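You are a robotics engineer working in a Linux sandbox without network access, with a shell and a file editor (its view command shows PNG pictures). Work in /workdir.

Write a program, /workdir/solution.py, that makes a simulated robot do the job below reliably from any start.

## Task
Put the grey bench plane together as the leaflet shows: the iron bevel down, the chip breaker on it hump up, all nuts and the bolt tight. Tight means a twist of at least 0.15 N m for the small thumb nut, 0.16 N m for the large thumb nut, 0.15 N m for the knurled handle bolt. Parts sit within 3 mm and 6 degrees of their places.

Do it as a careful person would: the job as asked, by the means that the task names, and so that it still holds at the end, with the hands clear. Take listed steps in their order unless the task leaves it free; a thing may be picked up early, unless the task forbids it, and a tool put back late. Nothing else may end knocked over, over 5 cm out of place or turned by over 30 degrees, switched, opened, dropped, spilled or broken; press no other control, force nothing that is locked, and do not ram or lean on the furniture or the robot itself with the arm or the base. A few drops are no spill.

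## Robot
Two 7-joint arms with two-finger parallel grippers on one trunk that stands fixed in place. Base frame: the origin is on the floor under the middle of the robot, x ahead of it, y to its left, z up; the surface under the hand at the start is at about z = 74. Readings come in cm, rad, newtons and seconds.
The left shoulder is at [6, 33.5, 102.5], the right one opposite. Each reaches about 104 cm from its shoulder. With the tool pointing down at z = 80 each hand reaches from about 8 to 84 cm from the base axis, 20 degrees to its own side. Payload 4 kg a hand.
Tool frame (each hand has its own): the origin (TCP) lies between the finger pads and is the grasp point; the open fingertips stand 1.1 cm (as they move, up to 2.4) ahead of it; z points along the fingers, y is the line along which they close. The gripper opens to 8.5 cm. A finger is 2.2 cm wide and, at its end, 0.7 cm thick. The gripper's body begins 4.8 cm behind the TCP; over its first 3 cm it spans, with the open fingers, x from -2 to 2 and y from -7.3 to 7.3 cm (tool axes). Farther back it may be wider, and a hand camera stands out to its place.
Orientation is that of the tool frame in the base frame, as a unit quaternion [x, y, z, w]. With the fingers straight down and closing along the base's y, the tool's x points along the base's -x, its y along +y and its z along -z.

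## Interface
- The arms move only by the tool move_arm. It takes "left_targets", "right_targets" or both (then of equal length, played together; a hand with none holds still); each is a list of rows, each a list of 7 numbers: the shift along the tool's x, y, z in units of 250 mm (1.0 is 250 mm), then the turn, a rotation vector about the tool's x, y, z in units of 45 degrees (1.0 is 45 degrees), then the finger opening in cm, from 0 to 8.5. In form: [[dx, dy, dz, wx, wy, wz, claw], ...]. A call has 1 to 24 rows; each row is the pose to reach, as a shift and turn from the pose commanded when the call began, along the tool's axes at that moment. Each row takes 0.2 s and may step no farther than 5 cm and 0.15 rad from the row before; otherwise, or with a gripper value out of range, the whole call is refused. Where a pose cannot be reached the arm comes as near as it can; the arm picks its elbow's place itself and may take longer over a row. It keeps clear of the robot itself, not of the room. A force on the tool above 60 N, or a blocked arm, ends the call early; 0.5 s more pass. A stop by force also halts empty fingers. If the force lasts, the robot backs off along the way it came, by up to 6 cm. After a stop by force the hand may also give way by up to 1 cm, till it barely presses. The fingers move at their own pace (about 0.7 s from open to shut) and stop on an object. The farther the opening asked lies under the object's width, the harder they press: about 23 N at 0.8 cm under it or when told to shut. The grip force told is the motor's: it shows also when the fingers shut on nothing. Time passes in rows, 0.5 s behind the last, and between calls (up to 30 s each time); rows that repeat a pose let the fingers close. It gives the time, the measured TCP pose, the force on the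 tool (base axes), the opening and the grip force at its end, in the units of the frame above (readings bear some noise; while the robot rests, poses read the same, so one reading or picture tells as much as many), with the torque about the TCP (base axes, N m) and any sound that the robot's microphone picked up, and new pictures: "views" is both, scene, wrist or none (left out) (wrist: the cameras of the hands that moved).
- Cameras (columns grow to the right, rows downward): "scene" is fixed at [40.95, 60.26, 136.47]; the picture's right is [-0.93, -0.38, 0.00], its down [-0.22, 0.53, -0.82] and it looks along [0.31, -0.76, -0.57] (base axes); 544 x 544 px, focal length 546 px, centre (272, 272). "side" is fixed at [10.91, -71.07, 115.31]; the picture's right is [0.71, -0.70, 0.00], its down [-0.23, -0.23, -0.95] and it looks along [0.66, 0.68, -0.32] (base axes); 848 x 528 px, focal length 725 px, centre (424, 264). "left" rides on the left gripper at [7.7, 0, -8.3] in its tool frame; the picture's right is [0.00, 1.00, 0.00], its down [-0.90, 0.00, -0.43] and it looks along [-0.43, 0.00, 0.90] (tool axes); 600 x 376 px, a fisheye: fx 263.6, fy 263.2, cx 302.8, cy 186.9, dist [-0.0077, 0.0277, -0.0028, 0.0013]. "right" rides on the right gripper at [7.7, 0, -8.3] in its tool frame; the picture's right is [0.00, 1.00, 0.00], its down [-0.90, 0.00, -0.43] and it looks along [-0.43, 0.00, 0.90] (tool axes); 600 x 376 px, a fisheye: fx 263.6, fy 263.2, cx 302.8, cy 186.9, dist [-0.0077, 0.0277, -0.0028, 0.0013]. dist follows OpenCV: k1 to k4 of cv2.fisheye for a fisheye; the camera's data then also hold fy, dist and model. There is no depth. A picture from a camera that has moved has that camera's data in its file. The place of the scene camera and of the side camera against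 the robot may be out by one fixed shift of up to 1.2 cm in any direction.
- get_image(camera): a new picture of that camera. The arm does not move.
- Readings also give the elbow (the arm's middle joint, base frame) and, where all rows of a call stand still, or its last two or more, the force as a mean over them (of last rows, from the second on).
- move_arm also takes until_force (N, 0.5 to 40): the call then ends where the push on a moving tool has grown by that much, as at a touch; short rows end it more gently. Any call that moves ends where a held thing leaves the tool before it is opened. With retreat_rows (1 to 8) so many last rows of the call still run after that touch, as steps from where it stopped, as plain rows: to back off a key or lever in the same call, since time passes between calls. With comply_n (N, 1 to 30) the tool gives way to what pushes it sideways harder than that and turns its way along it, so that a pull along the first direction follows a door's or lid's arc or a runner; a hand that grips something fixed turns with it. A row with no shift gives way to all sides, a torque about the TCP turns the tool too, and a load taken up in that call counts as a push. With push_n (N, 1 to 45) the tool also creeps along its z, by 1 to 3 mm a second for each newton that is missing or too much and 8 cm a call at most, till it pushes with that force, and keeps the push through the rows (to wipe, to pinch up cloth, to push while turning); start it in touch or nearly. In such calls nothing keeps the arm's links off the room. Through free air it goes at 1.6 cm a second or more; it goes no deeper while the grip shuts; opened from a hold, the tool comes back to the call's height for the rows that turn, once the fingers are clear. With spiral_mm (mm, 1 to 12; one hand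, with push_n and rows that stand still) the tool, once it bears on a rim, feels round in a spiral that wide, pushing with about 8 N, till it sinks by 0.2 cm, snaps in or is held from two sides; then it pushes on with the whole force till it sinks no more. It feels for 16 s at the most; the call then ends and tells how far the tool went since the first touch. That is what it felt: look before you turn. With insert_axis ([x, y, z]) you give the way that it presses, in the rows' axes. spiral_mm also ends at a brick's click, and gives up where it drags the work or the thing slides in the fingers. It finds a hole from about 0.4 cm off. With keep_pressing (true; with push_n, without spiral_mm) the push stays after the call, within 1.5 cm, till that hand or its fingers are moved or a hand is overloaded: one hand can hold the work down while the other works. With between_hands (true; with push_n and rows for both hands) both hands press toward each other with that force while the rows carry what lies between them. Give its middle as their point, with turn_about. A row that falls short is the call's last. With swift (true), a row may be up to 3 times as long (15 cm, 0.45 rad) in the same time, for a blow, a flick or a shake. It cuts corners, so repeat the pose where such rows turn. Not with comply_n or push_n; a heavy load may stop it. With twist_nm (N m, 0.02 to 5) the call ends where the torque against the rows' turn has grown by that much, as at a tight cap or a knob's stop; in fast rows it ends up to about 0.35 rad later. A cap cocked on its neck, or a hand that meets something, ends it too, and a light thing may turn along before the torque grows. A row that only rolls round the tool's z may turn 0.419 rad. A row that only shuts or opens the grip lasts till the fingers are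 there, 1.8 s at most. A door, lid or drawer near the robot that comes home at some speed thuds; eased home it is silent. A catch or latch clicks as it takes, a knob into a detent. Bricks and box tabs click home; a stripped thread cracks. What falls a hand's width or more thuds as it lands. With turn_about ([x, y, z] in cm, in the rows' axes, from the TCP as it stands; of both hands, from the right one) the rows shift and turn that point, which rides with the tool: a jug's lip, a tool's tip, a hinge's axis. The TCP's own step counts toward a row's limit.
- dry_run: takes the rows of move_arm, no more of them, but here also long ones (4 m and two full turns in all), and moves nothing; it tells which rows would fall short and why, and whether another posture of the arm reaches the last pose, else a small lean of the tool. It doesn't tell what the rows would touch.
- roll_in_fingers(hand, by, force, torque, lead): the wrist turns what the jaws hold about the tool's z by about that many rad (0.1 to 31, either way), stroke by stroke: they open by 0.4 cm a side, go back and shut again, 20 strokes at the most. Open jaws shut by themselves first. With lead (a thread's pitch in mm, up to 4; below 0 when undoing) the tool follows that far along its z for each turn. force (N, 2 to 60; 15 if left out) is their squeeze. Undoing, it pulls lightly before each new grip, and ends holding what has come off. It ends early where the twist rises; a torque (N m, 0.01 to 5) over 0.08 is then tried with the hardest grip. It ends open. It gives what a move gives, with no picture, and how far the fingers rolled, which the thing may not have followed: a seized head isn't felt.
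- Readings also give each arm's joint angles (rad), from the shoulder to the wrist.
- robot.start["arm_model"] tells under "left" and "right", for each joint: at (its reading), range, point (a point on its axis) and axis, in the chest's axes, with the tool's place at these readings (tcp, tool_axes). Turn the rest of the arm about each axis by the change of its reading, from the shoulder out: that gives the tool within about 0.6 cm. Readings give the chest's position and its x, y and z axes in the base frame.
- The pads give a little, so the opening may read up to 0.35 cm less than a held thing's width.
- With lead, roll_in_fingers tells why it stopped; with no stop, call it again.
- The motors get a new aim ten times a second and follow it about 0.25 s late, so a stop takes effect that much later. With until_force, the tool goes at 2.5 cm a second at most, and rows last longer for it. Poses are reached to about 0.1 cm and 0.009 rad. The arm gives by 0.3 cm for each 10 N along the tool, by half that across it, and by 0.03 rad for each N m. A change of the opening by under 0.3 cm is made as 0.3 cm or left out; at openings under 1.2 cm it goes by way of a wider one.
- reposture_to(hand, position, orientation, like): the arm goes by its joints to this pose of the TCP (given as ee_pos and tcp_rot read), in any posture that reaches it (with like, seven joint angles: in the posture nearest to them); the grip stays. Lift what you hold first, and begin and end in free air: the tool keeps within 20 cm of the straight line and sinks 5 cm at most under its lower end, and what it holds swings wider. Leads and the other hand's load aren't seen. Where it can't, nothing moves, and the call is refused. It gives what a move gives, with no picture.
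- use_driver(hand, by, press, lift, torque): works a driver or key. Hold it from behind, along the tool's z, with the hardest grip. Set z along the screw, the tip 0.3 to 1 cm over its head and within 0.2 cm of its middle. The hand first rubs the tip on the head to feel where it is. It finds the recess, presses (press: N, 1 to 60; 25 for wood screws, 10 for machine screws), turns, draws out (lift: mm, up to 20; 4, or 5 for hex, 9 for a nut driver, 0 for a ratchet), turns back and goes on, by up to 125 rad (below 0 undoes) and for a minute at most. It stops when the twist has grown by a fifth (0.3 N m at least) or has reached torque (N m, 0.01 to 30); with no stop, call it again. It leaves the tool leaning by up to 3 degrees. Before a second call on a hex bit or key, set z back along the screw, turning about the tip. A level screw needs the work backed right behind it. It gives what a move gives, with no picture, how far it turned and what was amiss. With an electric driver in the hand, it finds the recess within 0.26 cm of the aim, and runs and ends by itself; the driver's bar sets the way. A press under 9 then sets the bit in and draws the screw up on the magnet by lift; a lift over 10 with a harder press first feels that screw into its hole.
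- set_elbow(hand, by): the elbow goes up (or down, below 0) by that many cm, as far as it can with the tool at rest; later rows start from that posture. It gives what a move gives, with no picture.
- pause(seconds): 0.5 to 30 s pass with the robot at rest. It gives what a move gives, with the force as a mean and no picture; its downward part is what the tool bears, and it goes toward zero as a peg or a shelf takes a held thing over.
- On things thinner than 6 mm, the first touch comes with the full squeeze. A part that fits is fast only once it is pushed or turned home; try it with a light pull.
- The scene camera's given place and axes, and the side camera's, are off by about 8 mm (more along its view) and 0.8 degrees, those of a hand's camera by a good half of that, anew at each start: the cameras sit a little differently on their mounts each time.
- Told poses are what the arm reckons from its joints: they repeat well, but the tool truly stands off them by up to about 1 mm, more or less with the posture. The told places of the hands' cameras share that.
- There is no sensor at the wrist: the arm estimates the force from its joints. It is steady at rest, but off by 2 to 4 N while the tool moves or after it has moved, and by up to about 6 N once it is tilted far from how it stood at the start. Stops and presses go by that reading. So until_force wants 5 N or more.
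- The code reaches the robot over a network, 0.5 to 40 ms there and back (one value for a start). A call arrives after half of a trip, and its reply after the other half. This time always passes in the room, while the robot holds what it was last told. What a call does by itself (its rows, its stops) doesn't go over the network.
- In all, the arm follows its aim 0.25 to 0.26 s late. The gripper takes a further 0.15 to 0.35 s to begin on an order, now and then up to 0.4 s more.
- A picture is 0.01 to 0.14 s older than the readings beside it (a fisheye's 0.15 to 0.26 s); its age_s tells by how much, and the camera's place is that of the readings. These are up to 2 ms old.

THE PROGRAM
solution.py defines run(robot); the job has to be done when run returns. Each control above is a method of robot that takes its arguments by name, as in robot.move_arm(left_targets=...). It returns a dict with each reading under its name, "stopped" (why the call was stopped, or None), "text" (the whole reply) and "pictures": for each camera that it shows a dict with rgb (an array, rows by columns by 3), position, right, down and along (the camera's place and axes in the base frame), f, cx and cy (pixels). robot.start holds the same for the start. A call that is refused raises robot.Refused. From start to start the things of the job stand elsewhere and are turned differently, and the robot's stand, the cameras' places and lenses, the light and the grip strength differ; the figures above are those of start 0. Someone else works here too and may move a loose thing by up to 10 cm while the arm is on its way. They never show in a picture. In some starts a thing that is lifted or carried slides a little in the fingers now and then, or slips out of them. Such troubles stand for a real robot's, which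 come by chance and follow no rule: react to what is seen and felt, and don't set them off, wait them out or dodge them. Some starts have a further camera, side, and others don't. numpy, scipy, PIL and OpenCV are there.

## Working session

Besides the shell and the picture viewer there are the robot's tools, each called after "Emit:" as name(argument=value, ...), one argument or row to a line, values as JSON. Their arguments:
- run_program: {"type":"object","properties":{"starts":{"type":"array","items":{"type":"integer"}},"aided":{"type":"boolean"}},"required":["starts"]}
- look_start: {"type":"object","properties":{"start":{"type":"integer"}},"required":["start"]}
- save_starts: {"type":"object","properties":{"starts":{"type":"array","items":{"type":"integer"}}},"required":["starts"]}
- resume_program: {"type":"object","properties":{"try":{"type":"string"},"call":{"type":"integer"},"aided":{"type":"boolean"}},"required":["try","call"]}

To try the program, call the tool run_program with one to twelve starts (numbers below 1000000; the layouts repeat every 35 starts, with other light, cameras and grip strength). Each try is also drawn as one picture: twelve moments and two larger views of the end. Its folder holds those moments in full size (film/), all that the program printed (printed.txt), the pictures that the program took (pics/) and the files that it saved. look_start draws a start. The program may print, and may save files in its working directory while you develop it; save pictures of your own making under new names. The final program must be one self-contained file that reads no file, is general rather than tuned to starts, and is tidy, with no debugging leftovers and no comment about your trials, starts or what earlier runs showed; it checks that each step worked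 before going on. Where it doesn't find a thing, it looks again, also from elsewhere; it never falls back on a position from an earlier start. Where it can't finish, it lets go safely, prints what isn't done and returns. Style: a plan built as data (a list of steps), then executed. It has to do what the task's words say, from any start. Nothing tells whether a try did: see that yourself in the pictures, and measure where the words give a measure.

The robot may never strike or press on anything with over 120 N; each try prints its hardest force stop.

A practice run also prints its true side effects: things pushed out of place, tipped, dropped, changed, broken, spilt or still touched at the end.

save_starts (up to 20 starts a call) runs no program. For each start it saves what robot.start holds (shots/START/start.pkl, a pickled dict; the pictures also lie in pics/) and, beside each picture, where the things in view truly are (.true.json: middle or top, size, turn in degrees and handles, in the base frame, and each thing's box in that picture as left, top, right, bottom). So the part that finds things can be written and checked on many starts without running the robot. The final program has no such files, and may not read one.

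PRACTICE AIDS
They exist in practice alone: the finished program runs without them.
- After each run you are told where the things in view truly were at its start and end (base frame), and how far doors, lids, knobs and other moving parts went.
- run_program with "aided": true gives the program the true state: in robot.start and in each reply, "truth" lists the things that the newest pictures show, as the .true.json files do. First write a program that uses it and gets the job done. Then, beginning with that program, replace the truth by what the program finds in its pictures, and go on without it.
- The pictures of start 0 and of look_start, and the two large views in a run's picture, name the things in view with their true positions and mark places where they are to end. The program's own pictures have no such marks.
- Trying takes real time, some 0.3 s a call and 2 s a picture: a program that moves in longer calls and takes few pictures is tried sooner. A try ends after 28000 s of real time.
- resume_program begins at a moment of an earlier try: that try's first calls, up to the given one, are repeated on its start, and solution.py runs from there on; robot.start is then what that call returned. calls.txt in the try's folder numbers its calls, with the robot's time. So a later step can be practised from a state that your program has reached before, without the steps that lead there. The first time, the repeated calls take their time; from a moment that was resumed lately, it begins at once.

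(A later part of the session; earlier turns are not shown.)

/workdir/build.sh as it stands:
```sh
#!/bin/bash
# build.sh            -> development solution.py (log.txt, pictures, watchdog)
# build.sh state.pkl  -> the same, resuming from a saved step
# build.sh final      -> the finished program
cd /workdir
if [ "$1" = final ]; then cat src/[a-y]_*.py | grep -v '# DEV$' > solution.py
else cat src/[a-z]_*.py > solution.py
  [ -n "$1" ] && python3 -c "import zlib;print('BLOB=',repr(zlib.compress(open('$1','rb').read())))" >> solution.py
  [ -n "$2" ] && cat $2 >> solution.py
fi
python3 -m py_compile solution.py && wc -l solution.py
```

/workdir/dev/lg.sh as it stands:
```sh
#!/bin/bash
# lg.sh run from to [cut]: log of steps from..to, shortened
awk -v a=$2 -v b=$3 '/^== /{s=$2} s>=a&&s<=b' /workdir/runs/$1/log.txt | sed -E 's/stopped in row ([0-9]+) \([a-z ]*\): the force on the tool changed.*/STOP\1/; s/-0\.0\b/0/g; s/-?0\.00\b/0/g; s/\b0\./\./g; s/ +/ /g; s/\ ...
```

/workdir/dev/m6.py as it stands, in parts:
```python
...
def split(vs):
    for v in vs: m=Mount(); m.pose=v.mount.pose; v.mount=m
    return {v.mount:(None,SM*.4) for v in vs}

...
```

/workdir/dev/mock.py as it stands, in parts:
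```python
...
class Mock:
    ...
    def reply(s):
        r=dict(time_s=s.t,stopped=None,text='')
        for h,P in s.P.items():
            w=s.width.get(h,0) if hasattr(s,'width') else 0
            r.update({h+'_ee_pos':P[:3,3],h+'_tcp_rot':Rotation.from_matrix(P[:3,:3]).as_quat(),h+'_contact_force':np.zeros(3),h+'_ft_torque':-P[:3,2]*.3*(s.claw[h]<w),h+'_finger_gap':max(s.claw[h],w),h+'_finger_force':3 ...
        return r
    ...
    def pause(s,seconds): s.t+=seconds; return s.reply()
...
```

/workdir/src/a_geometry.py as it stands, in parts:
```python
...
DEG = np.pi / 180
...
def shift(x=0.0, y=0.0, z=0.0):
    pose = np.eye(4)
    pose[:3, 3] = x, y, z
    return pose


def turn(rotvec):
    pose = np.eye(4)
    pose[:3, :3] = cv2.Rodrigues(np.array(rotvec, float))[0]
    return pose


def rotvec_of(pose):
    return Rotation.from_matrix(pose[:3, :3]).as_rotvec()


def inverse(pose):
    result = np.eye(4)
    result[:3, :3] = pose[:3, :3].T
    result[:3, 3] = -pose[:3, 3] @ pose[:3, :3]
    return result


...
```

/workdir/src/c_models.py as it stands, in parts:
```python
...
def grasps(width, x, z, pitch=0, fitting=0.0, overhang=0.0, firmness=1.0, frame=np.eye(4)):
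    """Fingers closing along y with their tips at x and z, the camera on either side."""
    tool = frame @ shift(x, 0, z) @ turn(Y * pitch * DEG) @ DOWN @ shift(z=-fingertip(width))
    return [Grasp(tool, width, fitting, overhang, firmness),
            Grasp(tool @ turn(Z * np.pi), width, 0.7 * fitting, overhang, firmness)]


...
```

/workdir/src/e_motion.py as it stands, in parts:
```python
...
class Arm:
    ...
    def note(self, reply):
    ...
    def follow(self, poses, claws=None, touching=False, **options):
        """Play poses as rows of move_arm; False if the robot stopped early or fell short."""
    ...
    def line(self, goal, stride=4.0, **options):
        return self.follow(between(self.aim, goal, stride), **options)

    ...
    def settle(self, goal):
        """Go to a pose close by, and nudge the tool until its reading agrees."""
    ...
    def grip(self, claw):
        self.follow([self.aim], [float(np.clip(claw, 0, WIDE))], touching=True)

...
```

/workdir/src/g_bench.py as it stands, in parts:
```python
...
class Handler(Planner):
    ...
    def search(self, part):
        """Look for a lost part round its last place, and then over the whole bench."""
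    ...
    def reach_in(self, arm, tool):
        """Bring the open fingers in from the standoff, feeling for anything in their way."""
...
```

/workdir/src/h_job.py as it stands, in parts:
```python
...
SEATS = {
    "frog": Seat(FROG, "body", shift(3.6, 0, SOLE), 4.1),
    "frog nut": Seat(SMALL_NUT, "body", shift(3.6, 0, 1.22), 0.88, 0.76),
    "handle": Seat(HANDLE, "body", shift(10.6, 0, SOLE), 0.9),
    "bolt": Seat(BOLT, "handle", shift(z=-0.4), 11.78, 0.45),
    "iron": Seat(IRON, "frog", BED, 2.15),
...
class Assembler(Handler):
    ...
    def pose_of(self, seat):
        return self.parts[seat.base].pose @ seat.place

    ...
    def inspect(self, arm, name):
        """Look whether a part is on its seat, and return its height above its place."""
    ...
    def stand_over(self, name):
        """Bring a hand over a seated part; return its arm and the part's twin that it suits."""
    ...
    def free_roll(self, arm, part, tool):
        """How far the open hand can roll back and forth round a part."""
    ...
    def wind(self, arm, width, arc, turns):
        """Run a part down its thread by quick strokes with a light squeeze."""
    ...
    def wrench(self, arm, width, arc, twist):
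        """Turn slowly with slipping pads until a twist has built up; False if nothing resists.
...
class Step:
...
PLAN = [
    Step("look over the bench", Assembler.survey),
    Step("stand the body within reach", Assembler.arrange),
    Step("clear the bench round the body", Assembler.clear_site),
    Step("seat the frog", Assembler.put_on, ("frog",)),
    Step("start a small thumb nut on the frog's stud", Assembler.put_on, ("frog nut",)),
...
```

```bash
cd /workdir && cat > dev/turns.py <<'E'
import re,glob,sys,numpy as np
rows={}
for f in sorted(glob.glob('/workdir/runs/0[23]*/log.txt')):
    run=f.split('/')[-2]
    if int(run[:3])<int(sys.argv[1]): continue
    L=open(f).read().split('\n'); body=None; st={}; sq=0; felt=None
    for l in L:
        m=re.search(r'grab F.* gap [\d.]+ ([\d.]+)',l)
        if m: sq=float(m[1])
        m=re.search(r'wrench (FREE )?\[(.*?)\] of ([\d.]+)',l)
        if m: felt=(felt or [])+[np.array(m[2].split(),float)]; slip=float(m[3])
        m=re.search(r'v\d+ (body|frog nut|bolt|large nut|knob nut) (plane|load|inspect).* yaw (-?[\d.]+)',l)
        if not m: continue
        n,w,y=m[1],m[2],float(m[3])
        if n=='body': body=y; continue
        if w=='load': st[n]=dict(h=y-(body or 0))
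        elif n in st:
            s=st[n]; s.setdefault('c',y-body)
            if felt:
                v=felt[-1]; best=max(v[k::3].mean() for k in range(min(3,len(v))))
                rows.setdefault(n,[]).append((slip,f"{run[:3]}/{run[9:]:>3} F{sq:.0f} slip {slip:.3f} n{sum(map(len,felt)):2d} mean {v.mean():.2f} best {best:.2f} | hover {(s['h']-(y-body))%360:.0f} catch {(s['c']-(y-body))%360:.0f}")); felt=None
for n,r in rows.items():
    print(n); print(*[x[1] for x in sorted(r)],sep='\n')
E
python3 dev/turns.py 27 | grep -v "031/ 52" ; python3 dev/turns.py 31 | grep "031/ 52" | cut -d'|' -f2 | tr '\n' ';'
```

```text
frog nut
033/ 93 F20 slip 0.110 n17 mean 0.10 best 0.15 | hover 152 catch 111
027/ 53 F23 slip 0.124 n11 mean 0.16 best 0.18 | hover 148 catch 109
033/ 65 F23 slip 0.125 n15 mean 0.13 best 0.15 | hover 153 catch 113
027/ 50 F23 slip 0.128 n11 mean 0.15 best 0.16 | hover 146 catch 109
027/ 63 F24 slip 0.132 n14 mean 0.15 best 0.19 | hover 153 catch 116
031/ 97 F24 slip 0.132 n10 mean 0.16 best 0.21 | hover 150 catch 110
033/103 F25 slip 0.137 n13 mean 0.12 best 0.17 | hover 153 catch 113
033/ 41 F30 slip 0.165 n 9 mean 0.15 best 0.19 | hover 154 catch 113
033/ 85 F30 slip 0.165 n 9 mean 0.15 best 0.23 | hover 154 catch 114
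030/ 57 F30 slip 0.166 n 5 mean 0.22 best 0.24 | hover 152 catch 111
030/ 98 F30 slip 0.166 n 5 mean 0.19 best 0.21 | hover 152 catch 110
030/104 F29 slip 0.166 n 5 mean 0.22 best 0.22 | hover 154 catch 111
033/ 67 F30 slip 0.168 n 8 mean 0.13 best 0.22 | hover 154 catch 114
032/139 F33 slip 0.186 n 5 mean 0.14 best 0.18 | hover 150 catch 112
031/ 88 F34 slip 0.191 n 3 mean 0.15 best 0.17 | hover 152 catch 112
032/ 61 F36 slip 0.202 n 4 mean 0.23 best 0.28 | hover 154 catch 114
032/ 87 F39 slip 0.219 n 4 mean 0.23 best 0.34 | hover 156 catch 116
033/ 89 F40 slip 0.224 n 4 mean 0.26 best 0.34 | hover 156 catch 115
031/ 84 F40 slip 0.225 n 3 mean 0.28 best 0.32 | hover 155 catch 115
032/ 70 F42 slip 0.242 n 4 mean 0.15 best 0.25 | hover 156 catch 116
033/ 44 F44 slip 0.245 n 4 mean 0.18 best 0.24 | hover 157 catch 117
bolt
033/ 93 F20 slip 0.114 n16 mean 0.13 best 0.14 | hover 30 catch 350
027/ 50 F23 slip 0.132 n10 mean 0.11 best 0.13 | hover 27 catch 348
031/ 97 F24 slip 0.136 n10 mean 0.09 best 0.11 | hover 25 catch 348
033/ 65 F23 slip 0.136 n13 mean 0.17 best 0.19 | hover 31 catch 352
027/ 53 F23 slip 0.137 n 9 mean 0.18 best 0.20 | hover 24 catch 344
027/ 63 F24 slip 0.140 n 9 mean 0.14 best 0.16 | hover 15 catch 350
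033/ 44 F44 slip 0.142 n12 mean 0.16 best 0.22 | hover 35 catch 355
033/103 F25 slip 0.143 n12 mean 0.17 best 0.21 | hover 34 catch 354
030/ 98 F30 slip 0.171 n 4 mean 0.18 best 0.20 | hover 26 catch 350
030/ 57 F30 slip 0.174 n 4 mean 0.12 best 0.18 | hover 27 catch 348
033/ 41 F30 slip 0.174 n 7 mean 0.20 best 0.23 | hover 30 catch 351
033/ 67 F30 slip 0.175 n 7 mean 0.18 best 0.24 | hover 31 catch 354
033/ 85 F30 slip 0.177 n 7 mean 0.17 best 0.23 | hover 30 catch 350
032/139 F33 slip 0.189 n 5 mean 0.16 best 0.22 | hover 30 catch 350
031/ 88 F35 slip 0.203 n 3 mean 0.21 best 0.26 | hover 27 catch 346
032/ 61 F36 slip 0.210 n 4 mean 0.23 best 0.25 | hover 34 catch 354
032/ 87 F39 slip 0.230 n 4 mean 0.26 best 0.32 | hover 34 catch 355
031/ 84 F40 slip 0.236 n 3 mean 0.13 best 0.14 | hover 30 catch 351
033/ 89 F41 slip 0.237 n 4 mean 0.21 best 0.26 | hover 36 catch 355
032/ 70 F42 slip 0.246 n 7 mean 0.27 best 0.39 | hover 41 catch 357
large nut
032/139 F33 slip 0.152 n13 mean 0.16 best 0.24 | hover 169 catch 134
032/ 61 F36 slip 0.168 n10 mean 0.22 best 0.30 | hover 177 catch 149
031/ 84 F39 slip 0.176 n 5 mean 0.28 best 0.34 | hover 178 catch 131
033/ 93 F20 slip 0.176 n 9 mean 0.18 best 0.24 | hover 170 catch 137
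032/ 87 F39 slip 0.179 n 9 mean 0.19 best 0.39 | hover 181 catch 152
033/ 89 F41 slip 0.187 n 7 mean 0.13 best 0.24 | hover 176 catch 137
027/ 53 F23 slip 0.188 n 4 mean 0.14 best 0.21 | hover 161 catch 109
033/ 44 F44 slip 0.191 n 7 mean 0.29 best 0.38 | hover 184 catch 139
033/ 65 F23 slip 0.192 n 7 mean 0.18 best 0.25 | hover 168 catch 113
032/ 70 F42 slip 0.193 n 6 mean 0.17 best 0.28 | hover 181 catch 146
027/ 50 F23 slip 0.196 n 3 mean 0.19 best 0.22 | hover 152 catch 122
027/ 63 F24 slip 0.199 n 3 mean 0.38 best 0.52 | hover 169 catch 140
031/ 97 F24 slip 0.203 n 3 mean 0.20 best 0.22 | hover 168 catch 135
033/103 F24 slip 0.207 n 4 mean 0.19 best 0.26 | hover 173 catch 121
033/ 41 F30 slip 0.248 n 4 mean 0.15 best 0.29 | hover 173 catch 128
033/ 85 F30 slip 0.249 n 7 mean 0.26 best 0.44 | hover 178 catch 149
030/ 57 F30 slip 0.250 n 3 mean 0.34 best 0.37 | hover 172 catch 140
030/ 98 F30 slip 0.250 n 3 mean 0.27 best 0.30 | hover 171 catch 143
033/ 67 F30 slip 0.253 n 4 mean 0.32 best 0.45 | hover 178 catch 142
031/ 88 F34 slip 0.290 n 5 mean 0.21 best 0.25 | hover 178 catch 126
knob nut
033/ 93 F20 slip 0.109 n32 mean 0.09 best 0.14 | hover 154 catch 113
033/ 93 F20 slip 0.112 n17 mean 0.09 best 0.13 | hover 156 catch 115
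033/ 65 F22 slip 0.126 n15 mean 0.12 best 0.16 | hover 153 catch 113
031/ 97 F24 slip 0.134 n10 mean 0.12 best 0.14 | hover 150 catch 110
033/103 F25 slip 0.137 n13 mean 0.14 best 0.16 | hover 143 catch 114
030/ 98 F29 slip 0.164 n 5 mean 0.17 best 0.23 | hover 153 catch 113
033/ 41 F30 slip 0.164 n 9 mean 0.14 best 0.20 | hover 154 catch 113
033/ 85 F29 slip 0.164 n15 mean 0.17 best 0.22 | hover 156 catch 116
030/ 57 F30 slip 0.167 n 5 mean 0.22 best 0.34 | hover 152 catch 111
033/ 67 F30 slip 0.173 n 7 mean 0.16 best 0.19 | hover 153 catch 111
032/139 F34 slip 0.185 n 5 mean 0.14 best 0.20 | hover 151 catch 112
031/ 88 F34 slip 0.194 n 3 mean 0.19 best 0.22 | hover 153 catch 113
032/ 61 F36 slip 0.206 n 4 mean 0.16 best 0.24 | hover 153 catch 114
032/ 87 F39 slip 0.221 n 4 mean 0.16 best 0.19 | hover 156 catch 116
031/ 84 F40 slip 0.224 n 3 mean 0.41 best 0.55 | hover 154 catch 114
033/ 89 F41 slip 0.224 n 4 mean 0.18 best 0.27 | hover 155 catch 115
032/ 70 F41 slip 0.235 n 4 mean 0.14 best 0.33 | hover 155 catch 115
033/ 44 F44 slip 0.249 n 4 mean 0.15 best 0.26 | hover 157 catch 116
 hover 162 catch 123; hover 170 catch 131; hover 167 catch 128; hover 164 catch 125; hover 168 catch 129; hover 171 catch 132; hover 159 catch 120; hover 169 catch 130; hover 154 catch 115; hover 166 catch 127;
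```

```bash
cd /workdir && tail -45 runs/024_start164/solution.py | cut -c1-220; cut -c1-200 runs/024_start164/printed.txt | tail -40; echo; cut -c1-200 runs/023_start94/printed.txt | tail -40; grep "^== " runs/033_start44/log.txt | head -8
```

```text
    def grip(self, claw):
        self.follow([self.aim], [float(np.clip(claw, 0, WIDE))], touching=True)

    def look(self):
        self.note(self.robot.pause(seconds=0.5))
        picture = self.robot.get_image(camera=self.hand)["pictures"][self.hand]
        dev_save(self, picture)  # DEV
        return View(picture, self)
import pickle, time  # DEV
np.set_printoptions(suppress=True, linewidth=200, precision=3)  # DEV
DEVN = [0]  # DEV
def dev_save(arm, picture):  # DEV
    DEVN[0] += 1  # DEV
    pickle.dump((picture, {k: v for k, v in arm.reply.items() if k not in ('pictures', 'text')}, arm.hand, arm.mount.pose), open(f'v{DEVN[0]:03d}.pkl', 'wb'))  # DEV
def dev_say(arm, tag):  # DEV
    r = arm.reply; t = [l for l in r['text'].split('\n') if not l.startswith(('left', 'right', 'chest', 'time'))]  # DEV
    print(f"{r['time_s']:.0f}s", tag, arm.pose[:3, 3], 'F', arm.force, 'T', arm.torque, 'gap', arm.gap, r[arm.hand + '_finger_force'], *t)  # DEV
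def dev_pose(T):  # DEV
    return f"{np.round(T[:3, 3], 2)}{np.round(rotvec_of(T) / DEG, 1)}"  # DEV
import faulthandler  # DEV
def dev_watchdog(seconds): faulthandler.dump_traceback_later(seconds, exit=True, file=open('watchdog.txt', 'w'))  # DEV
def run(robot):
    dev_watchdog(1500)
    A=Arm(robot,'left'); A.claw=2.8
    def T():
        tr=robot.get_image(camera='left')['truth']
        return [int(t['yaw']) for t in tr if 'small' in t['name'] and t['centre'][2]>78 or 'body' in t['name']]
    def strokes(a,claw,n=1,step=.4):
        k=int(np.ceil(a/step)); b=int(np.ceil(a/.4)); arc=lambda k:[A.aim@turn(-Z*a*i/k) for i in range(k+1)]
        return A.follow((arc(b)+arc(k)[::-1])*n,([2.8]*(b+1)+[claw]*(k+1))*n,touching=True)
    print(T()); assert len(T())==2
    A.grip(2.8); A.follow([A.aim@turn(-Z*.4*i) for i in (1,2)],touching=True)
    def t(): return round(A.reply['time_s'])
    def reset():
        for i in range(6):
            A.grip(2.8); c=A.aim; y=T()[1]; A.grip(0); A.follow([c@turn(-Z*.4*i) for i in (1,2,3)],touching=True); A.grip(2.8); A.follow([c@turn(-Z*.4*i) for i in (2,1,0)],touching=True)
            if abs(T()[1]-y)>20: return print('loosened',i)
        print('stuck')
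    def impact(n):
        c=A.aim; back=[c@turn(-Z*.4*i) for i in range(7)]
        for _ in range(n): A.follow(back+back[::-1][1:],[3.6]*7+[0]*6,touching=True)
    for name,f in (('fast',lambda:strokes(.8,0,3)),('slow',lambda:strokes(1.6,0,1,.04)),('long',lambda:strokes(2.4,0,2)),('impact',lambda:impact(2))):
        out=[t()]
        for i in range(6): f(); out.append(np.diff(T())[0])
        print(name,*out,t(),A.squeeze); reset()
[-87, -116]
fast 208 -34 -34 -35 -36 -36 -37 260 20.9
loosened 1
slow 273 -34 -36 -36 -37 -38 -40 345 21.2
stuck
long 381 -38 -39 -40 -40 -40 -41 447 20.8
stuck
impact 484 -39 -39 -39 -40 -41 -41 541 21.0
stuck

[-88, -116]
fine 16.1
2.08/0.26 2.08/0.08 2.08/0.01 2.08/0.11 2.08/0.03 2.08/0.06 2.08/0.19 2.08/0.13 2.05/0.16 2.05/0.05 2.05/0.26 2.08/0.12 2.08/-0.01 2.08/0.17 2.08/-0.05 2.08/-0.01 2.08/-0.06 2.08/0.02 2.08/0.10 2.05/0
MARK 254.7
18.7 3 0.1 [-88, -121] 2.05/-0.02 2.05/0.13* 2.05/-0.03* 2.05/-0.22* [-88, -121]
17.6 4 0.4 [-88, -121] 2.05/0.03* 2.05/-0.04 2.05/-0.03* 2.05/0.00* [-88, -121]
16.2 4 0.4 [-89, -122] 2.08/-0.17* 2.05/-0.04* 2.08/0.00* 2.08/-0.01 [-89, -122]
17.8 4 0.4 [-88, -122] 2.08/0.00* 2.08/-0.07* 2.08/-0.13* 2.08/0.16* [-88, -122]
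18.9 1 0.1 [-88, -122] 2.08/0.28* 2.08/-0.08* 2.08/-0.16* 2.08/-0.10* [-88, -123]
19.3 3 0.4 [-88, -123] 2.08/0.03* 2.08/0.00* 2.08/-0.01* 2.08/-0.20* [-88, -124]
32.7 1 0.1 [-88, -127] 2.08/0.06* 2.08/-0.02* 2.08/0.14* 2.08/0.06* [-88, -128]
32.8 3 0.4 [-88, -129] 2.08/-0.10* 2.08/0.10* 2.08/0.14* 2.08/0.08* [-88, -130]
32.1 6 0.4 [-88, -131] 2.08/0.32* 2.08/0.25* 2.08/0.49* 2.08/0.28* [-88, -132]
== 0 look over the bench t=0 call=0 real=0
== 1 stand the body within reach t=117 call=60 real=548
== 2 clear the bench round the body t=179 call=80 real=652
== 3 seat the frog t=179 call=80 real=711
== 4 start a small thumb nut on the frog's stud t=243 call=111 real=777
== 5 tighten the frog's nut t=290 call=147 real=841
== 6 set the handle on its pins t=462 call=195 real=1053
== 7 start the bolt through the handle t=506 call=225 real=1113
```

```bash
cd /workdir && cat > /tmp/x.py <<'E'
def exp(job):
    name='frog nut'; part, seat = job.parts[name], SEATS[name]
    arm, twin = job.stand_over(name); height, grasp = job.inspect(arm, name), seat.kind.grasps[0]
    tool = job.pose_of(seat) @ twin @ grasp.tool @ shift(z=-grasp.overhang); w=grasp.width
    back, forth = job.free_roll(arm, part, tool); job.reach_in(arm, tool)
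    def yaw(pic=True):
        tr=arm.robot.get_image(camera=arm.hand)['truth'] if pic else arm.reply.get('truth') or []
        n=[t['yaw'] for t in tr if 'small' in t['name'] and t['centre'][2]>75.5]; b=[t['yaw'] for t in tr if 'body' in t['name']]
        return (b[0]-n[0]-Y0[0])%360 if n and b else -1
    Y0=[0]; Y0[0]=yaw()
    def ang(): return rotvec_of(inverse(tool)@arm.pose)[2]/DEG
    def tq(): return -arm.torque@arm.aim[:3,2]
    arm.settle(tool @ turn(Z * forth)); job.wind(arm, w, forth - back, 6.6); print('X wound',yaw(),back,forth)
    def steps(n,d,tag):
        out=[]
        for k in range(n):
            arm.follow([arm.aim@turn(Z*d*DEG)],touching=True)
            out.append(f'{ang():.1f}/{tq():.2f}/{yaw(False):.0f}'+(f'/{yaw():.0f}' if k%2 else ''))
        print('X',tag,*out)
    def hold():
        out=[]
        for s in (0.5,1,2,4,8,15):
            arm.note(arm.robot.pause(seconds=s)); out.append(f'{ang():.2f}/{tq():.3f}')
        print('X hold',*out,yaw())
    def loosen():
        for _ in range(4):
            arm.grip(w+.7); arm.line(tool@turn(Z*(forth-0.45)),touching=True) if not _ else arm.line(tool@turn(Z*forth),touching=True)
            arm.grip(0); arm.follow([arm.aim@turn(-Z*a) for a in np.linspace(0,(forth-0.45*(not _))-back,12)],touching=True)
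            y=yaw(); print('X loosened',y,arm.gap)
            if y<100: break
        while y<95:
            arm.line(arm.aim@turn(Z*min(98-y,40)*DEG),touching=True); arm.grip(w+.7); arm.line(tool@turn(Z*back),touching=True); arm.grip(0); y=yaw()
        print('X ready',y,arm.gap,arm.squeeze)
    for n in (12,16,22):
        loosen(); steps(n,1.3,'fwd'); hold(); arm.grip(w+.7); print('X open',f'{tq():.2f}',yaw())
    loosen(); arm.grip(w+.7); arm.line(tool@turn(Z*forth),touching=True)
    job.CREEP=0.0004; job.wrench(arm,w,forth-back,0.11); print('X light',yaw())
    arm.line(tool@turn(Z*forth),touching=True); arm.grip(0); steps(30,-1.5,'rev'); arm.grip(w+.7)
    raise SystemExit
PLAN[5]=Step('exp',exp)
E
ls runs/033_start44/s0147.pkl && ./build.sh runs/033_start44/s0147.pkl /tmp/x.py
```

```text
runs/033_start44/s0147.pkl
2242 solution.py
```

Emit:
resume_program(
  try="033_start44",
  call=147,
  aided=true,
)

```text
start 44: the program ran to its end; ended at 777 s after 292 calls; force stops 0; side effects: none; picture: runs/034_start44/film.png
truly, at the start (base frame, cm): grey plane body middle [62.3, 21.0, 77.6], turned -3.0 degrees; plane frog middle [44.5, -16.8, 75.2], turned -90.0 degrees; plane handle middle [64.5, -8.4, 79.7], turned 99.0 degrees; new plane iron middle [64.0, 35.2, 75.7], turned -90.0 degrees; blued chip breaker middle [55.0, 35.1, 75.9], turned -90.0 degrees; brass lever cap middle [46.7, 33.4, 76.0], turned -91.0 degrees; steel knob ring middle [56.8, -3.9, 74.4], turned 150.0 degrees; plane knob middle [51.0, -22.9, 76.6], turned 91.0 degrees; small thumb nut middle [40.8, 1.7, 74.9], turned 87.0 degrees; knurled handle bolt middle [66.0, -23.5, 81.2], turned -90.0 degrees; large thumb nut middle [37.6, 29.0, 74.7],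 turned -108.0 degrees; small thumb nut middle [63.9, 2.2, 74.9], turned -29.0 degrees; wide chip breaker middle [47.0, -44.0, 75.6], turned -90.0 degrees
truly, at the end (base frame, cm): grey plane body middle [46.8, 9.4, 77.6], turned -81.0 degrees; plane frog middle [46.6, 10.4, 75.7], turned -81.0 degrees; plane handle middle [64.5, -8.4, 79.7], turned 99.0 degrees; new plane iron middle [64.0, 35.2, 75.7], turned -90.0 degrees; blued chip breaker middle [55.0, 35.1, 75.9], turned -90.0 degrees; brass lever cap middle [46.7, 33.4, 76.0], turned -91.0 degrees; steel knob ring middle [56.8, -3.9, 74.4], turned 150.0 degrees; plane knob middle [51.0, -22.9, 76.6], turned 91.0 degrees; small thumb nut middle [40.8, 1.7, 74.9], turned 87.0 degrees; knurled handle bolt middle [66.0, -23.5, 81.2], turned -90.0 degrees; large thumb nut middle [37.6, 29.0, 74.7], turned -108.0 degrees; small thumb nut middle [47.3, 5.9, 76.2], turned -170.0 degrees; wide chip breaker middle [47.0, -44.0, 75.6], turned -90.0 degrees; narrow chip breaker middle [56.0, -44.0, 75.6], turned -90.0 degrees; medium chip breaker middle [65.0, -44.0, 75.6], turned -90.0 degrees; plane leaflet middle [91.0, 17.1, 87.3], turned -90.0 degrees
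Trying CRASH hile left and carry_out(left[0], assembler):                    ~~~~~~~~~^^^^^^^^^^^^^^^^^^^^   File "solution.py", line 2115, in carry_out     step.action(assembler, *step.arguments)     ~~~~~~~~~~~^^^^^^^^^^^^^^^^^^^^^^^^^^^^   File "solution.py", line 2241, in exp     raise SystemExit SystemExit
```

```bash
cd /workdir && ./build.sh >/dev/null; grep "^X\|wrench" runs/034_start44/log.txt | sed -E 's/\b0\./\./g; s/ F \[.*//'
```

```text
X wound 112.0 -.2 .7500000000000001
X loosened 84.0 2.09
X ready 97.0 2.09 43.6
X fwd -10.7/.08/98 -9.1/.15/100/100 -8.1/.13/101 -6.6/.09/102/102 -5.2/.11/103 -4.1/.18/105/105 -2.9/.02/105 -1.6/.12/106/106 -.4/.18/107 .7/.28/108/108 2.1/.26/109 3.4/.31/110/110
X hold 3.62/.070 3.78/.100 3.78/.030 3.78/.180 3.78/.120 3.78/.150 110.0
X open .02 110.0
X loosened 82.0 2.09
X ready 98.0 2.09 44.3
X fwd -10.7/.20/99 -9.2/.09/100/100 -7.8/.22/102 -6.6/.16/103/103 -5.4/.30/104 -4.1/.41/105/105 -3.0/.29/107 -1.8/.29/108/108 -.5/.31/109 .6/.24/110/110 1.9/.28/111 3.4/.41/111/111 4.6/.36/112 6.0/.15/112/112 7.3/.30/112 8.7/.28/112/112
X hold 8.87/.110 9.03/.080 9.19/.080 9.19/-.040 9.19/-.010 9.19/.040 113.0
X open -.03 113.0
X loosened 106.0 2.03
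X loosened 51.0 2.09
X ready 98.0 2.09 43.4
X fwd -10.8/.19/99 -9.5/.03/100/100 -8.0/.07/102 -6.6/.12/103/103 -5.4/.18/104 -4.1/.11/105/105 -2.9/.16/107 -1.7/.18/108/108 -.4/.25/109 .7/.24/110/110 2.0/.35/111 3.2/.21/111/111 4.6/.19/112 5.8/.10/112/112 7.3/.25/112 8.7/.22/112/112 9.9/.07/113 11.5/.19/113/113 12.6/.31/113 14.0/.09/113/113 15.3/.11/113 16.5/.10/113/113
X hold 16.69/-.050 16.69/-.050 16.85/-.140 16.85/-.130 16.85/-.110 16.85/-.160 112.0
X open -.08 112.0
X loosened 106.0 2.03
X loosened 51.0 2.09
X ready 98.0 2.09 43.6
   751s wrench [ .1   .19  .11  .12  .21  .09  .1   .19  .01  .14  .19 -.03] of .137 [2.09, 2.09, 2.03, 2.09, 2.09, 2.03, 2.09, 2.09, 2.03, 2.09, 2.09, 2.09]
X light 113.0
X rev 41.6/-.09/113 40.2/-.13/113/113 38.8/-.13/113 36.9/-.14/113/113 35.7/-.27/113 34.1/-.21/112/112 32.6/-.02/112 31.2/-.17/112/112 29.7/-.07/112 28.3/-.25/112/112 26.8/-.24/112 25.4/-.18/112/112 23.9/-.31/111 22.3/-.26/110/110 20.7/-.38/108 19.3/-.20/107/107 17.7/-.22/105 16.1/-.08/104/104 14.6/-.25/102 13.1/-.19/101/101 11.5/-.07/99 10.0/.09/98/98 8.5/-.15/96 7.0/-.11/95/95 5.3/-.03/93 3.9/-.04/92/92 2.4/-.12/90 1.0/.01/89/89 -.5/-.04/87 -2.1/-.07/86/85
```

```bash
cd /workdir; dev/lg.sh 033_start67 10 11 150; echo; dev/lg.sh 033_start89 11 11 150
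```

```text
== 10 lay the chip breaker on the iron, hump up t=823 call=380 real=1417
 route left g0 .89*.69 of .62 False
 827s v66 breaker locate s=.86 [60.04 20.37 75.60|-.1 -.1 -90.0] err [.04 .03 -.05] tilt 0 yaw -90.0
 830s v67 breaker locate s=.90 [60.02 20.37 75.64|-.1 -.2 -90.1] err [.02 .03 -.01] tilt 0 yaw -90.0
 835s grab F [-.2 1. -1.] gap 5.12 29.6
 836s v68 breaker load .03 [-.08 -.03 .01|.0 -.2 -.2] s=.81 err [-.01 .03 -.01] tilt 0 yaw -90.0
 848s v70 breaker load .04 [-.12 -.04 .01|0 .1 -.1] s=.77 err [.09 .07 .01] tilt 45 yaw -113.0
 848s v70 body plane s=.88 [48.89 -9.69 74.02|-.1 0 -112.3] err [.1 .12 .03] tilt 0 yaw -112.0
 853s v71 breaker load .03 [-.14 -.06 .02|0 0 -.1] s=.71 err [.09 .09 -.07] tilt 45 yaw -112.0
 853s v71 body plane s=.89 [48.89 -9.69 74.02|-.1 0 -112.3] err [.1 .12 .03] tilt 0 yaw -112.0
 853s hover [0 .02 .04|.0 .1 -.2] F [1.4 1.6 -2.4] gap 5.12 29.6
 859s lower .19 [-.02 .02 .19|.0 .1 -.2] F [1.8 2.3 -2.1] gap 5.12 29.2 STOP20
 862s v72 body plane s=.79 [48.81 -9.84 73.91|-.1 .0 -112.5] err [.02 -.04 -.08] tilt 0 yaw -112.0
 862s v72 breaker inspect [-.03 0 .07|.0 .8 .2] s=.68 err [.01 -.01 -.02] tilt 45 yaw -112.0
== 11 lay the lever cap on the chip breaker t=862 call=409 real=1469
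 route left g0 .88*.25 of .23 False
 867s v73 cap locate s=.72 [51.00 19.79 75.57|.1 .2 -90.2] err [-.01 -.14 -.01] tilt 0 yaw -90.0
 869s v74 cap locate s=.71 [51.02 19.82 75.55|.1 .2 -90.1] err [.02 -.11 -.03] tilt 0 yaw -90.0
 874s grab F [-.7 .7 -.7] gap 2.48 30.1
 875s v75 cap load .03 [0 -.01 -.04|0 -.6 -.1] s=.70 err [.01 -.1 -.01] tilt 0 yaw -90.0
 886s v77 cap load .07 [-.07 -.04 -.04|0 -.2 0] s=.64 err [.04 -.04 -.03] tilt 46 yaw -113.0
 886s v77 body plane s=.88 [48.85 -9.79 73.97|0 .0 -112.3] err [.05 .01 -.02] tilt 0 yaw -112.0
 893s v78 cap load .06 [-.03 -.05 -.04|0 .0 .0] s=.70 err [.05 -.1 .07] tilt 45 yaw -113.0
 893s v78 body plane s=.89 [48.86 -9.78 73.98|-.1 .0 -112.3] err [.06 .02 -.01] tilt 0 yaw -112.0
 893s hover [-.01 -.03 -.01|-.4 0 -.2] F [.5 1.6 -4.3] gap 2.48 29.9
 899s lower 0 [.07 -.04 0|-.4 0 -.2] F [.5 2.2 -3.8] gap 2.48 29.6 STOP19
 903s v79 body plane s=.37 [48.86 -9.80 74.02|0 .0 -111.8] err [.06 . .03] tilt 0 yaw -112.0
 903s v79 body plane s=.37 [48.86 -9.80 74.03|0 .0 -111.8] err [.06 -. .04] tilt 0 yaw -112.0
Trying to lay the lever cap on the chip breaker: the plane is not where it was.
== 11 lay the lever cap on the chip breaker t=903 call=441 real=1529
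 find 1.67 .82 [48.81 -9.93 74.00|0 0 -112.3]
 944s v83 body plane s=.30 [48.85 -9.83 74.02|0 .0 -112.1] err [.05 -.03 .03] tilt 0 yaw -112.0
 944s v83 body plane s=.30 [48.85 -9.82 74.02|0 .0 -112.1] err [.05 -.02 .03] tilt 0 yaw -112.0
Trying to lay the lever cap on the chip breaker: the plane is not where it was.
== 11 lay the lever cap on the chip breaker t=944 call=455 real=1580
 elbow [-.068 .586 -1.031 1.574 .518 1.271 1.026] [.382 .398 -.264 1.59 .106 1.161 1.398] [-.07 -.05 -.10|-.3 .3 .3]
 find 1.68 .83 [48.81 -9.92 74.00|0 0 -112.4]
 987s v87 body plane s=.51 [48.85 -9.79 74.02|0 .0 -111.8] err [.06 .01 .03] tilt 0 yaw -112.0
 987s v87 cap inspect [.03 0 .25|.1 .9 -1.0] s=.67 err [.04 -.03 .3] tilt 45 yaw -113.0

== 11 lay the lever cap on the chip breaker t=828 call=414 real=1422
 route left g0 .89*.25 of .23 False
 832s v78 cap locate s=.80 [45.90 18.37 75.58|.2 .2 -91.4] err [-.01 -.16 -.] tilt 0 yaw -91.0
 834s v79 cap locate s=.78 [45.91 18.41 75.53|.2 .2 -91.4] err [. -.12 -.05] tilt 0 yaw -91.0
 839s grab F [2.2 -.7 .9] gap 2.51 40.6
 840s v80 cap load .06 [-.01 .02 .05|.0 -.3 .0] s=.72 err [-.03 -.08 -.02] tilt 0 yaw -91.0
 843s !! stopped in row 6 (left hand): the held thing left the tool; the commanded pose is now the measured one
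Trying to lay the lever cap on the chip breaker: it slipped out of the fingers.
== 11 lay the lever cap on the chip breaker t=844 call=428 real=1441
 elbow [.984 .415 .815 1.672 -.325 1.189 -1.143] [.873 .387 .646 1.665 -.251 1.173 -1.22] [.01 .03 0|.1 -.1 .1]
 find 1.71 .91 [45.89 16.29 75.51|9.9 14.7 -90.2]
 route left g0 .88*.25 of .23 False
 868s v84 cap locate s=.84 [46.23 16.75 74.86|18.7 8.4 -90.2] err [.28 .3 -.61] tilt 15 yaw -91.0
Trying to lay the lever cap on the chip breaker: there is no room for the hand.
== 11 lay the lever cap on the chip breaker t=868 call=441 real=1469
 route left g4 .52*.10 of .13 ('[45.20 -9.34 74.00|0 0 -60.0]', False)
 876s v85 cap locate s=.86 [45.99 16.37 75.29|14.2 15.2 -88.7] err [.1 -.08 -.18] tilt 15 yaw -91.0
 879s v86 cap locate s=.84 [45.95 16.34 75.40|13.8 14.3 -89.5] err [.05 -.1 -.07] tilt 15 yaw -91.0
 884s grab F [1.7 -1.5 2.5] gap 4.92 40.4
 885s v87 cap load .05 [.02 .04 .01|0 0 .2] s=.80 err [.02 -.11 -.08] tilt 15 yaw -91.0
 891s v88 cap load .07 [-.02 -.02 .01|-.1 -.1 .2] s=.75 err [.02 -.02 -.1] tilt 3 yaw -60.0
 893s put down [-.01 -.05 -.27|.1 -.1 .1] F [2.8 .3 -1.3] gap 4.92 40.4 STOP7
 route left g0 .90*.25 of .23 False
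 898s v89 cap locate s=.93 [45.21 -9.38 73.99|0 .0 -60.4] err [.03 -.08 .01] tilt 0 yaw -60.0
 901s v90 cap locate s=.85 [45.23 -9.36 73.93|0 .0 -60.3] err [.05 -.06 -.05] tilt 0 yaw -60.0
 906s grab F [1.9 -.3 1.9] gap 2.48 41.0
 907s v91 cap load .04 [.03 0 .01|.0 -.5 0] s=.77 err [.04 -.05 -.12] tilt 0 yaw -60.0
 elbow [-.281 .941 -.824 1.765 -.314 .469 1.649] [.216 .749 -.002 1.784 -1.168 .864 2.306] [-.05 -.01 .01|-.1 -.2 -.1]
 920s v93 cap load .12 [-.07 -.06 .01|.0 -.7 .0] s=.74 err [.05 -.06 -.07] tilt 46 yaw -92.0
 920s v93 body plane s=.95 [56.92 -4.62 73.94|0 .0 -92.3] err [.02 .08 -.05] tilt 0 yaw -92.0
 926s v94 cap load .05 [-.03 -.02 .01|.0 -.6 .2] s=.79 err [.04 -.01 -.02] tilt 46 yaw -92.0
 926s v94 body plane s=.94 [56.92 -4.61 73.95|0 0 -92.3] err [.02 .09 -.04] tilt 0 yaw -92.0
 926s hover [.09 -.02 -.03|.1 -.3 -.2] F [.2 1.2 -2.3] gap 2.48 40.9
 934s lower .06 [.08 .03 .06|.1 .3 .0] F [1. 2.4 -2.2] gap 2.48 40.6 STOP18
 938s v95 body plane s=.60 [56.89 -4.59 74.02|.0 .0 -92.6] err [-.01 .11 .03] tilt 0 yaw -92.0
 938s v95 cap inspect [-.01 .03 .24|-.4 1.3 .0] s=.83 err [.03 .05 .28] tilt 45 yaw -92.0
```

```bash
cd /workdir && python3 -c "
import cv2,numpy as np
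T=[cv2.resize(cv2.imread(f'runs/033_start67/o{n:03d}.jpg'),None,fx=.7,fy=.7,interpolation=cv2.INTER_AREA)[:,100:740] for n in (79,83)]
cv2.imwrite('/tmp/a.png',np.hstack(T))"
python3 - <<'E'
import re,glob,collections
P=collections.defaultdict(list); I=collections.defaultdict(list); H=collections.defaultdict(list)
for f in sorted(glob.glob('/workdir/runs/03[0-3]*/log.txt')):
    if '031_start52' in f: continue
    last=None
    for l in open(f):
        m=re.search(r'body plane.* s=([\d.]+)',l)
        if m: last=float(m[1])
        m=re.search(r'v\d+ (.*) inspect \[(\S+) (\S+) (\S+)\|.* s=([\d.]+)',l)
        if m: P[m[1]].append(last); I[m[1]].append(float(m[5])); H[m[1]].append(float(m[4]))
for k in P: print(k,'plane',sorted(P[k])[:5],'part',sorted(I[k])[:4],'h',min(H[k]),sorted(H[k])[-3:], [h for h in sorted(H[k]) if h<.35][-3:])
E
```

```text
frog plane [0.76, 0.77, 0.8, 0.83, 0.83] part [0.46, 0.53, 0.59, 0.59] h -0.1 [-0.01, 0.04, 0.07] [-0.01, 0.04, 0.07]
frog nut plane [0.72, 0.75, 0.76, 0.77, 0.77] part [0.69, 0.7, 0.72, 0.74] h 0.08 [0.84, 0.86, 0.89] [0.17, 0.17, 0.18]
handle plane [0.72, 0.8, 0.84, 0.85, 0.85] part [0.55, 0.56, 0.61, 0.61] h -0.15 [0.24, 0.25, 0.25] [0.24, 0.25, 0.25]
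bolt plane [0.79, 0.8, 0.81, 0.81, 0.81] part [0.67, 0.69, 0.7, 0.71] h -0.03 [0.34, 0.35, 0.36] [0.31, 0.32, 0.34]
iron plane [0.71, 0.72, 0.74, 0.77, 0.78] part [0.78, 0.79, 0.8, 0.81] h -0.04 [0.05, 0.08, 0.1] [0.05, 0.08, 0.1]
breaker plane [0.75, 0.77, 0.78, 0.79, 0.82] part [0.66, 0.67, 0.68, 0.71] h 0.0 [0.09, 0.1, 0.14] [0.09, 0.1, 0.14]
cap plane [0.43, 0.45, 0.48, 0.51, 0.52] part [0.54, 0.65, 0.65, 0.66] h -0.07 [0.25, 0.25, 0.27] [0.25, 0.25, 0.27]
large nut plane [0.62, 0.63, 0.63, 0.65, 0.67] part [0.38, 0.45, 0.5, 0.52] h -0.06 [0.78, 0.8, 0.81] [0.08, 0.13, 0.15]
ring plane [0.66, 0.66, 0.75, 0.8, 0.81] part [0.87, 0.87, 0.88, 0.88] h -0.13 [-0.02, -0.01, -0.01] [-0.02, -0.01, -0.01]
knob plane [0.69, 0.71, 0.75, 0.77, 0.78] part [0.61, 0.62, 0.67, 0.69] h -0.12 [0.05, 0.07, 0.1] [0.05, 0.07, 0.1]
knob nut plane [0.73, 0.75, 0.77, 0.77, 0.77] part [0.6, 0.62, 0.64, 0.66] h -0.03 [0.72, 0.73, 0.76] [0.06, 0.07, 0.1]
```

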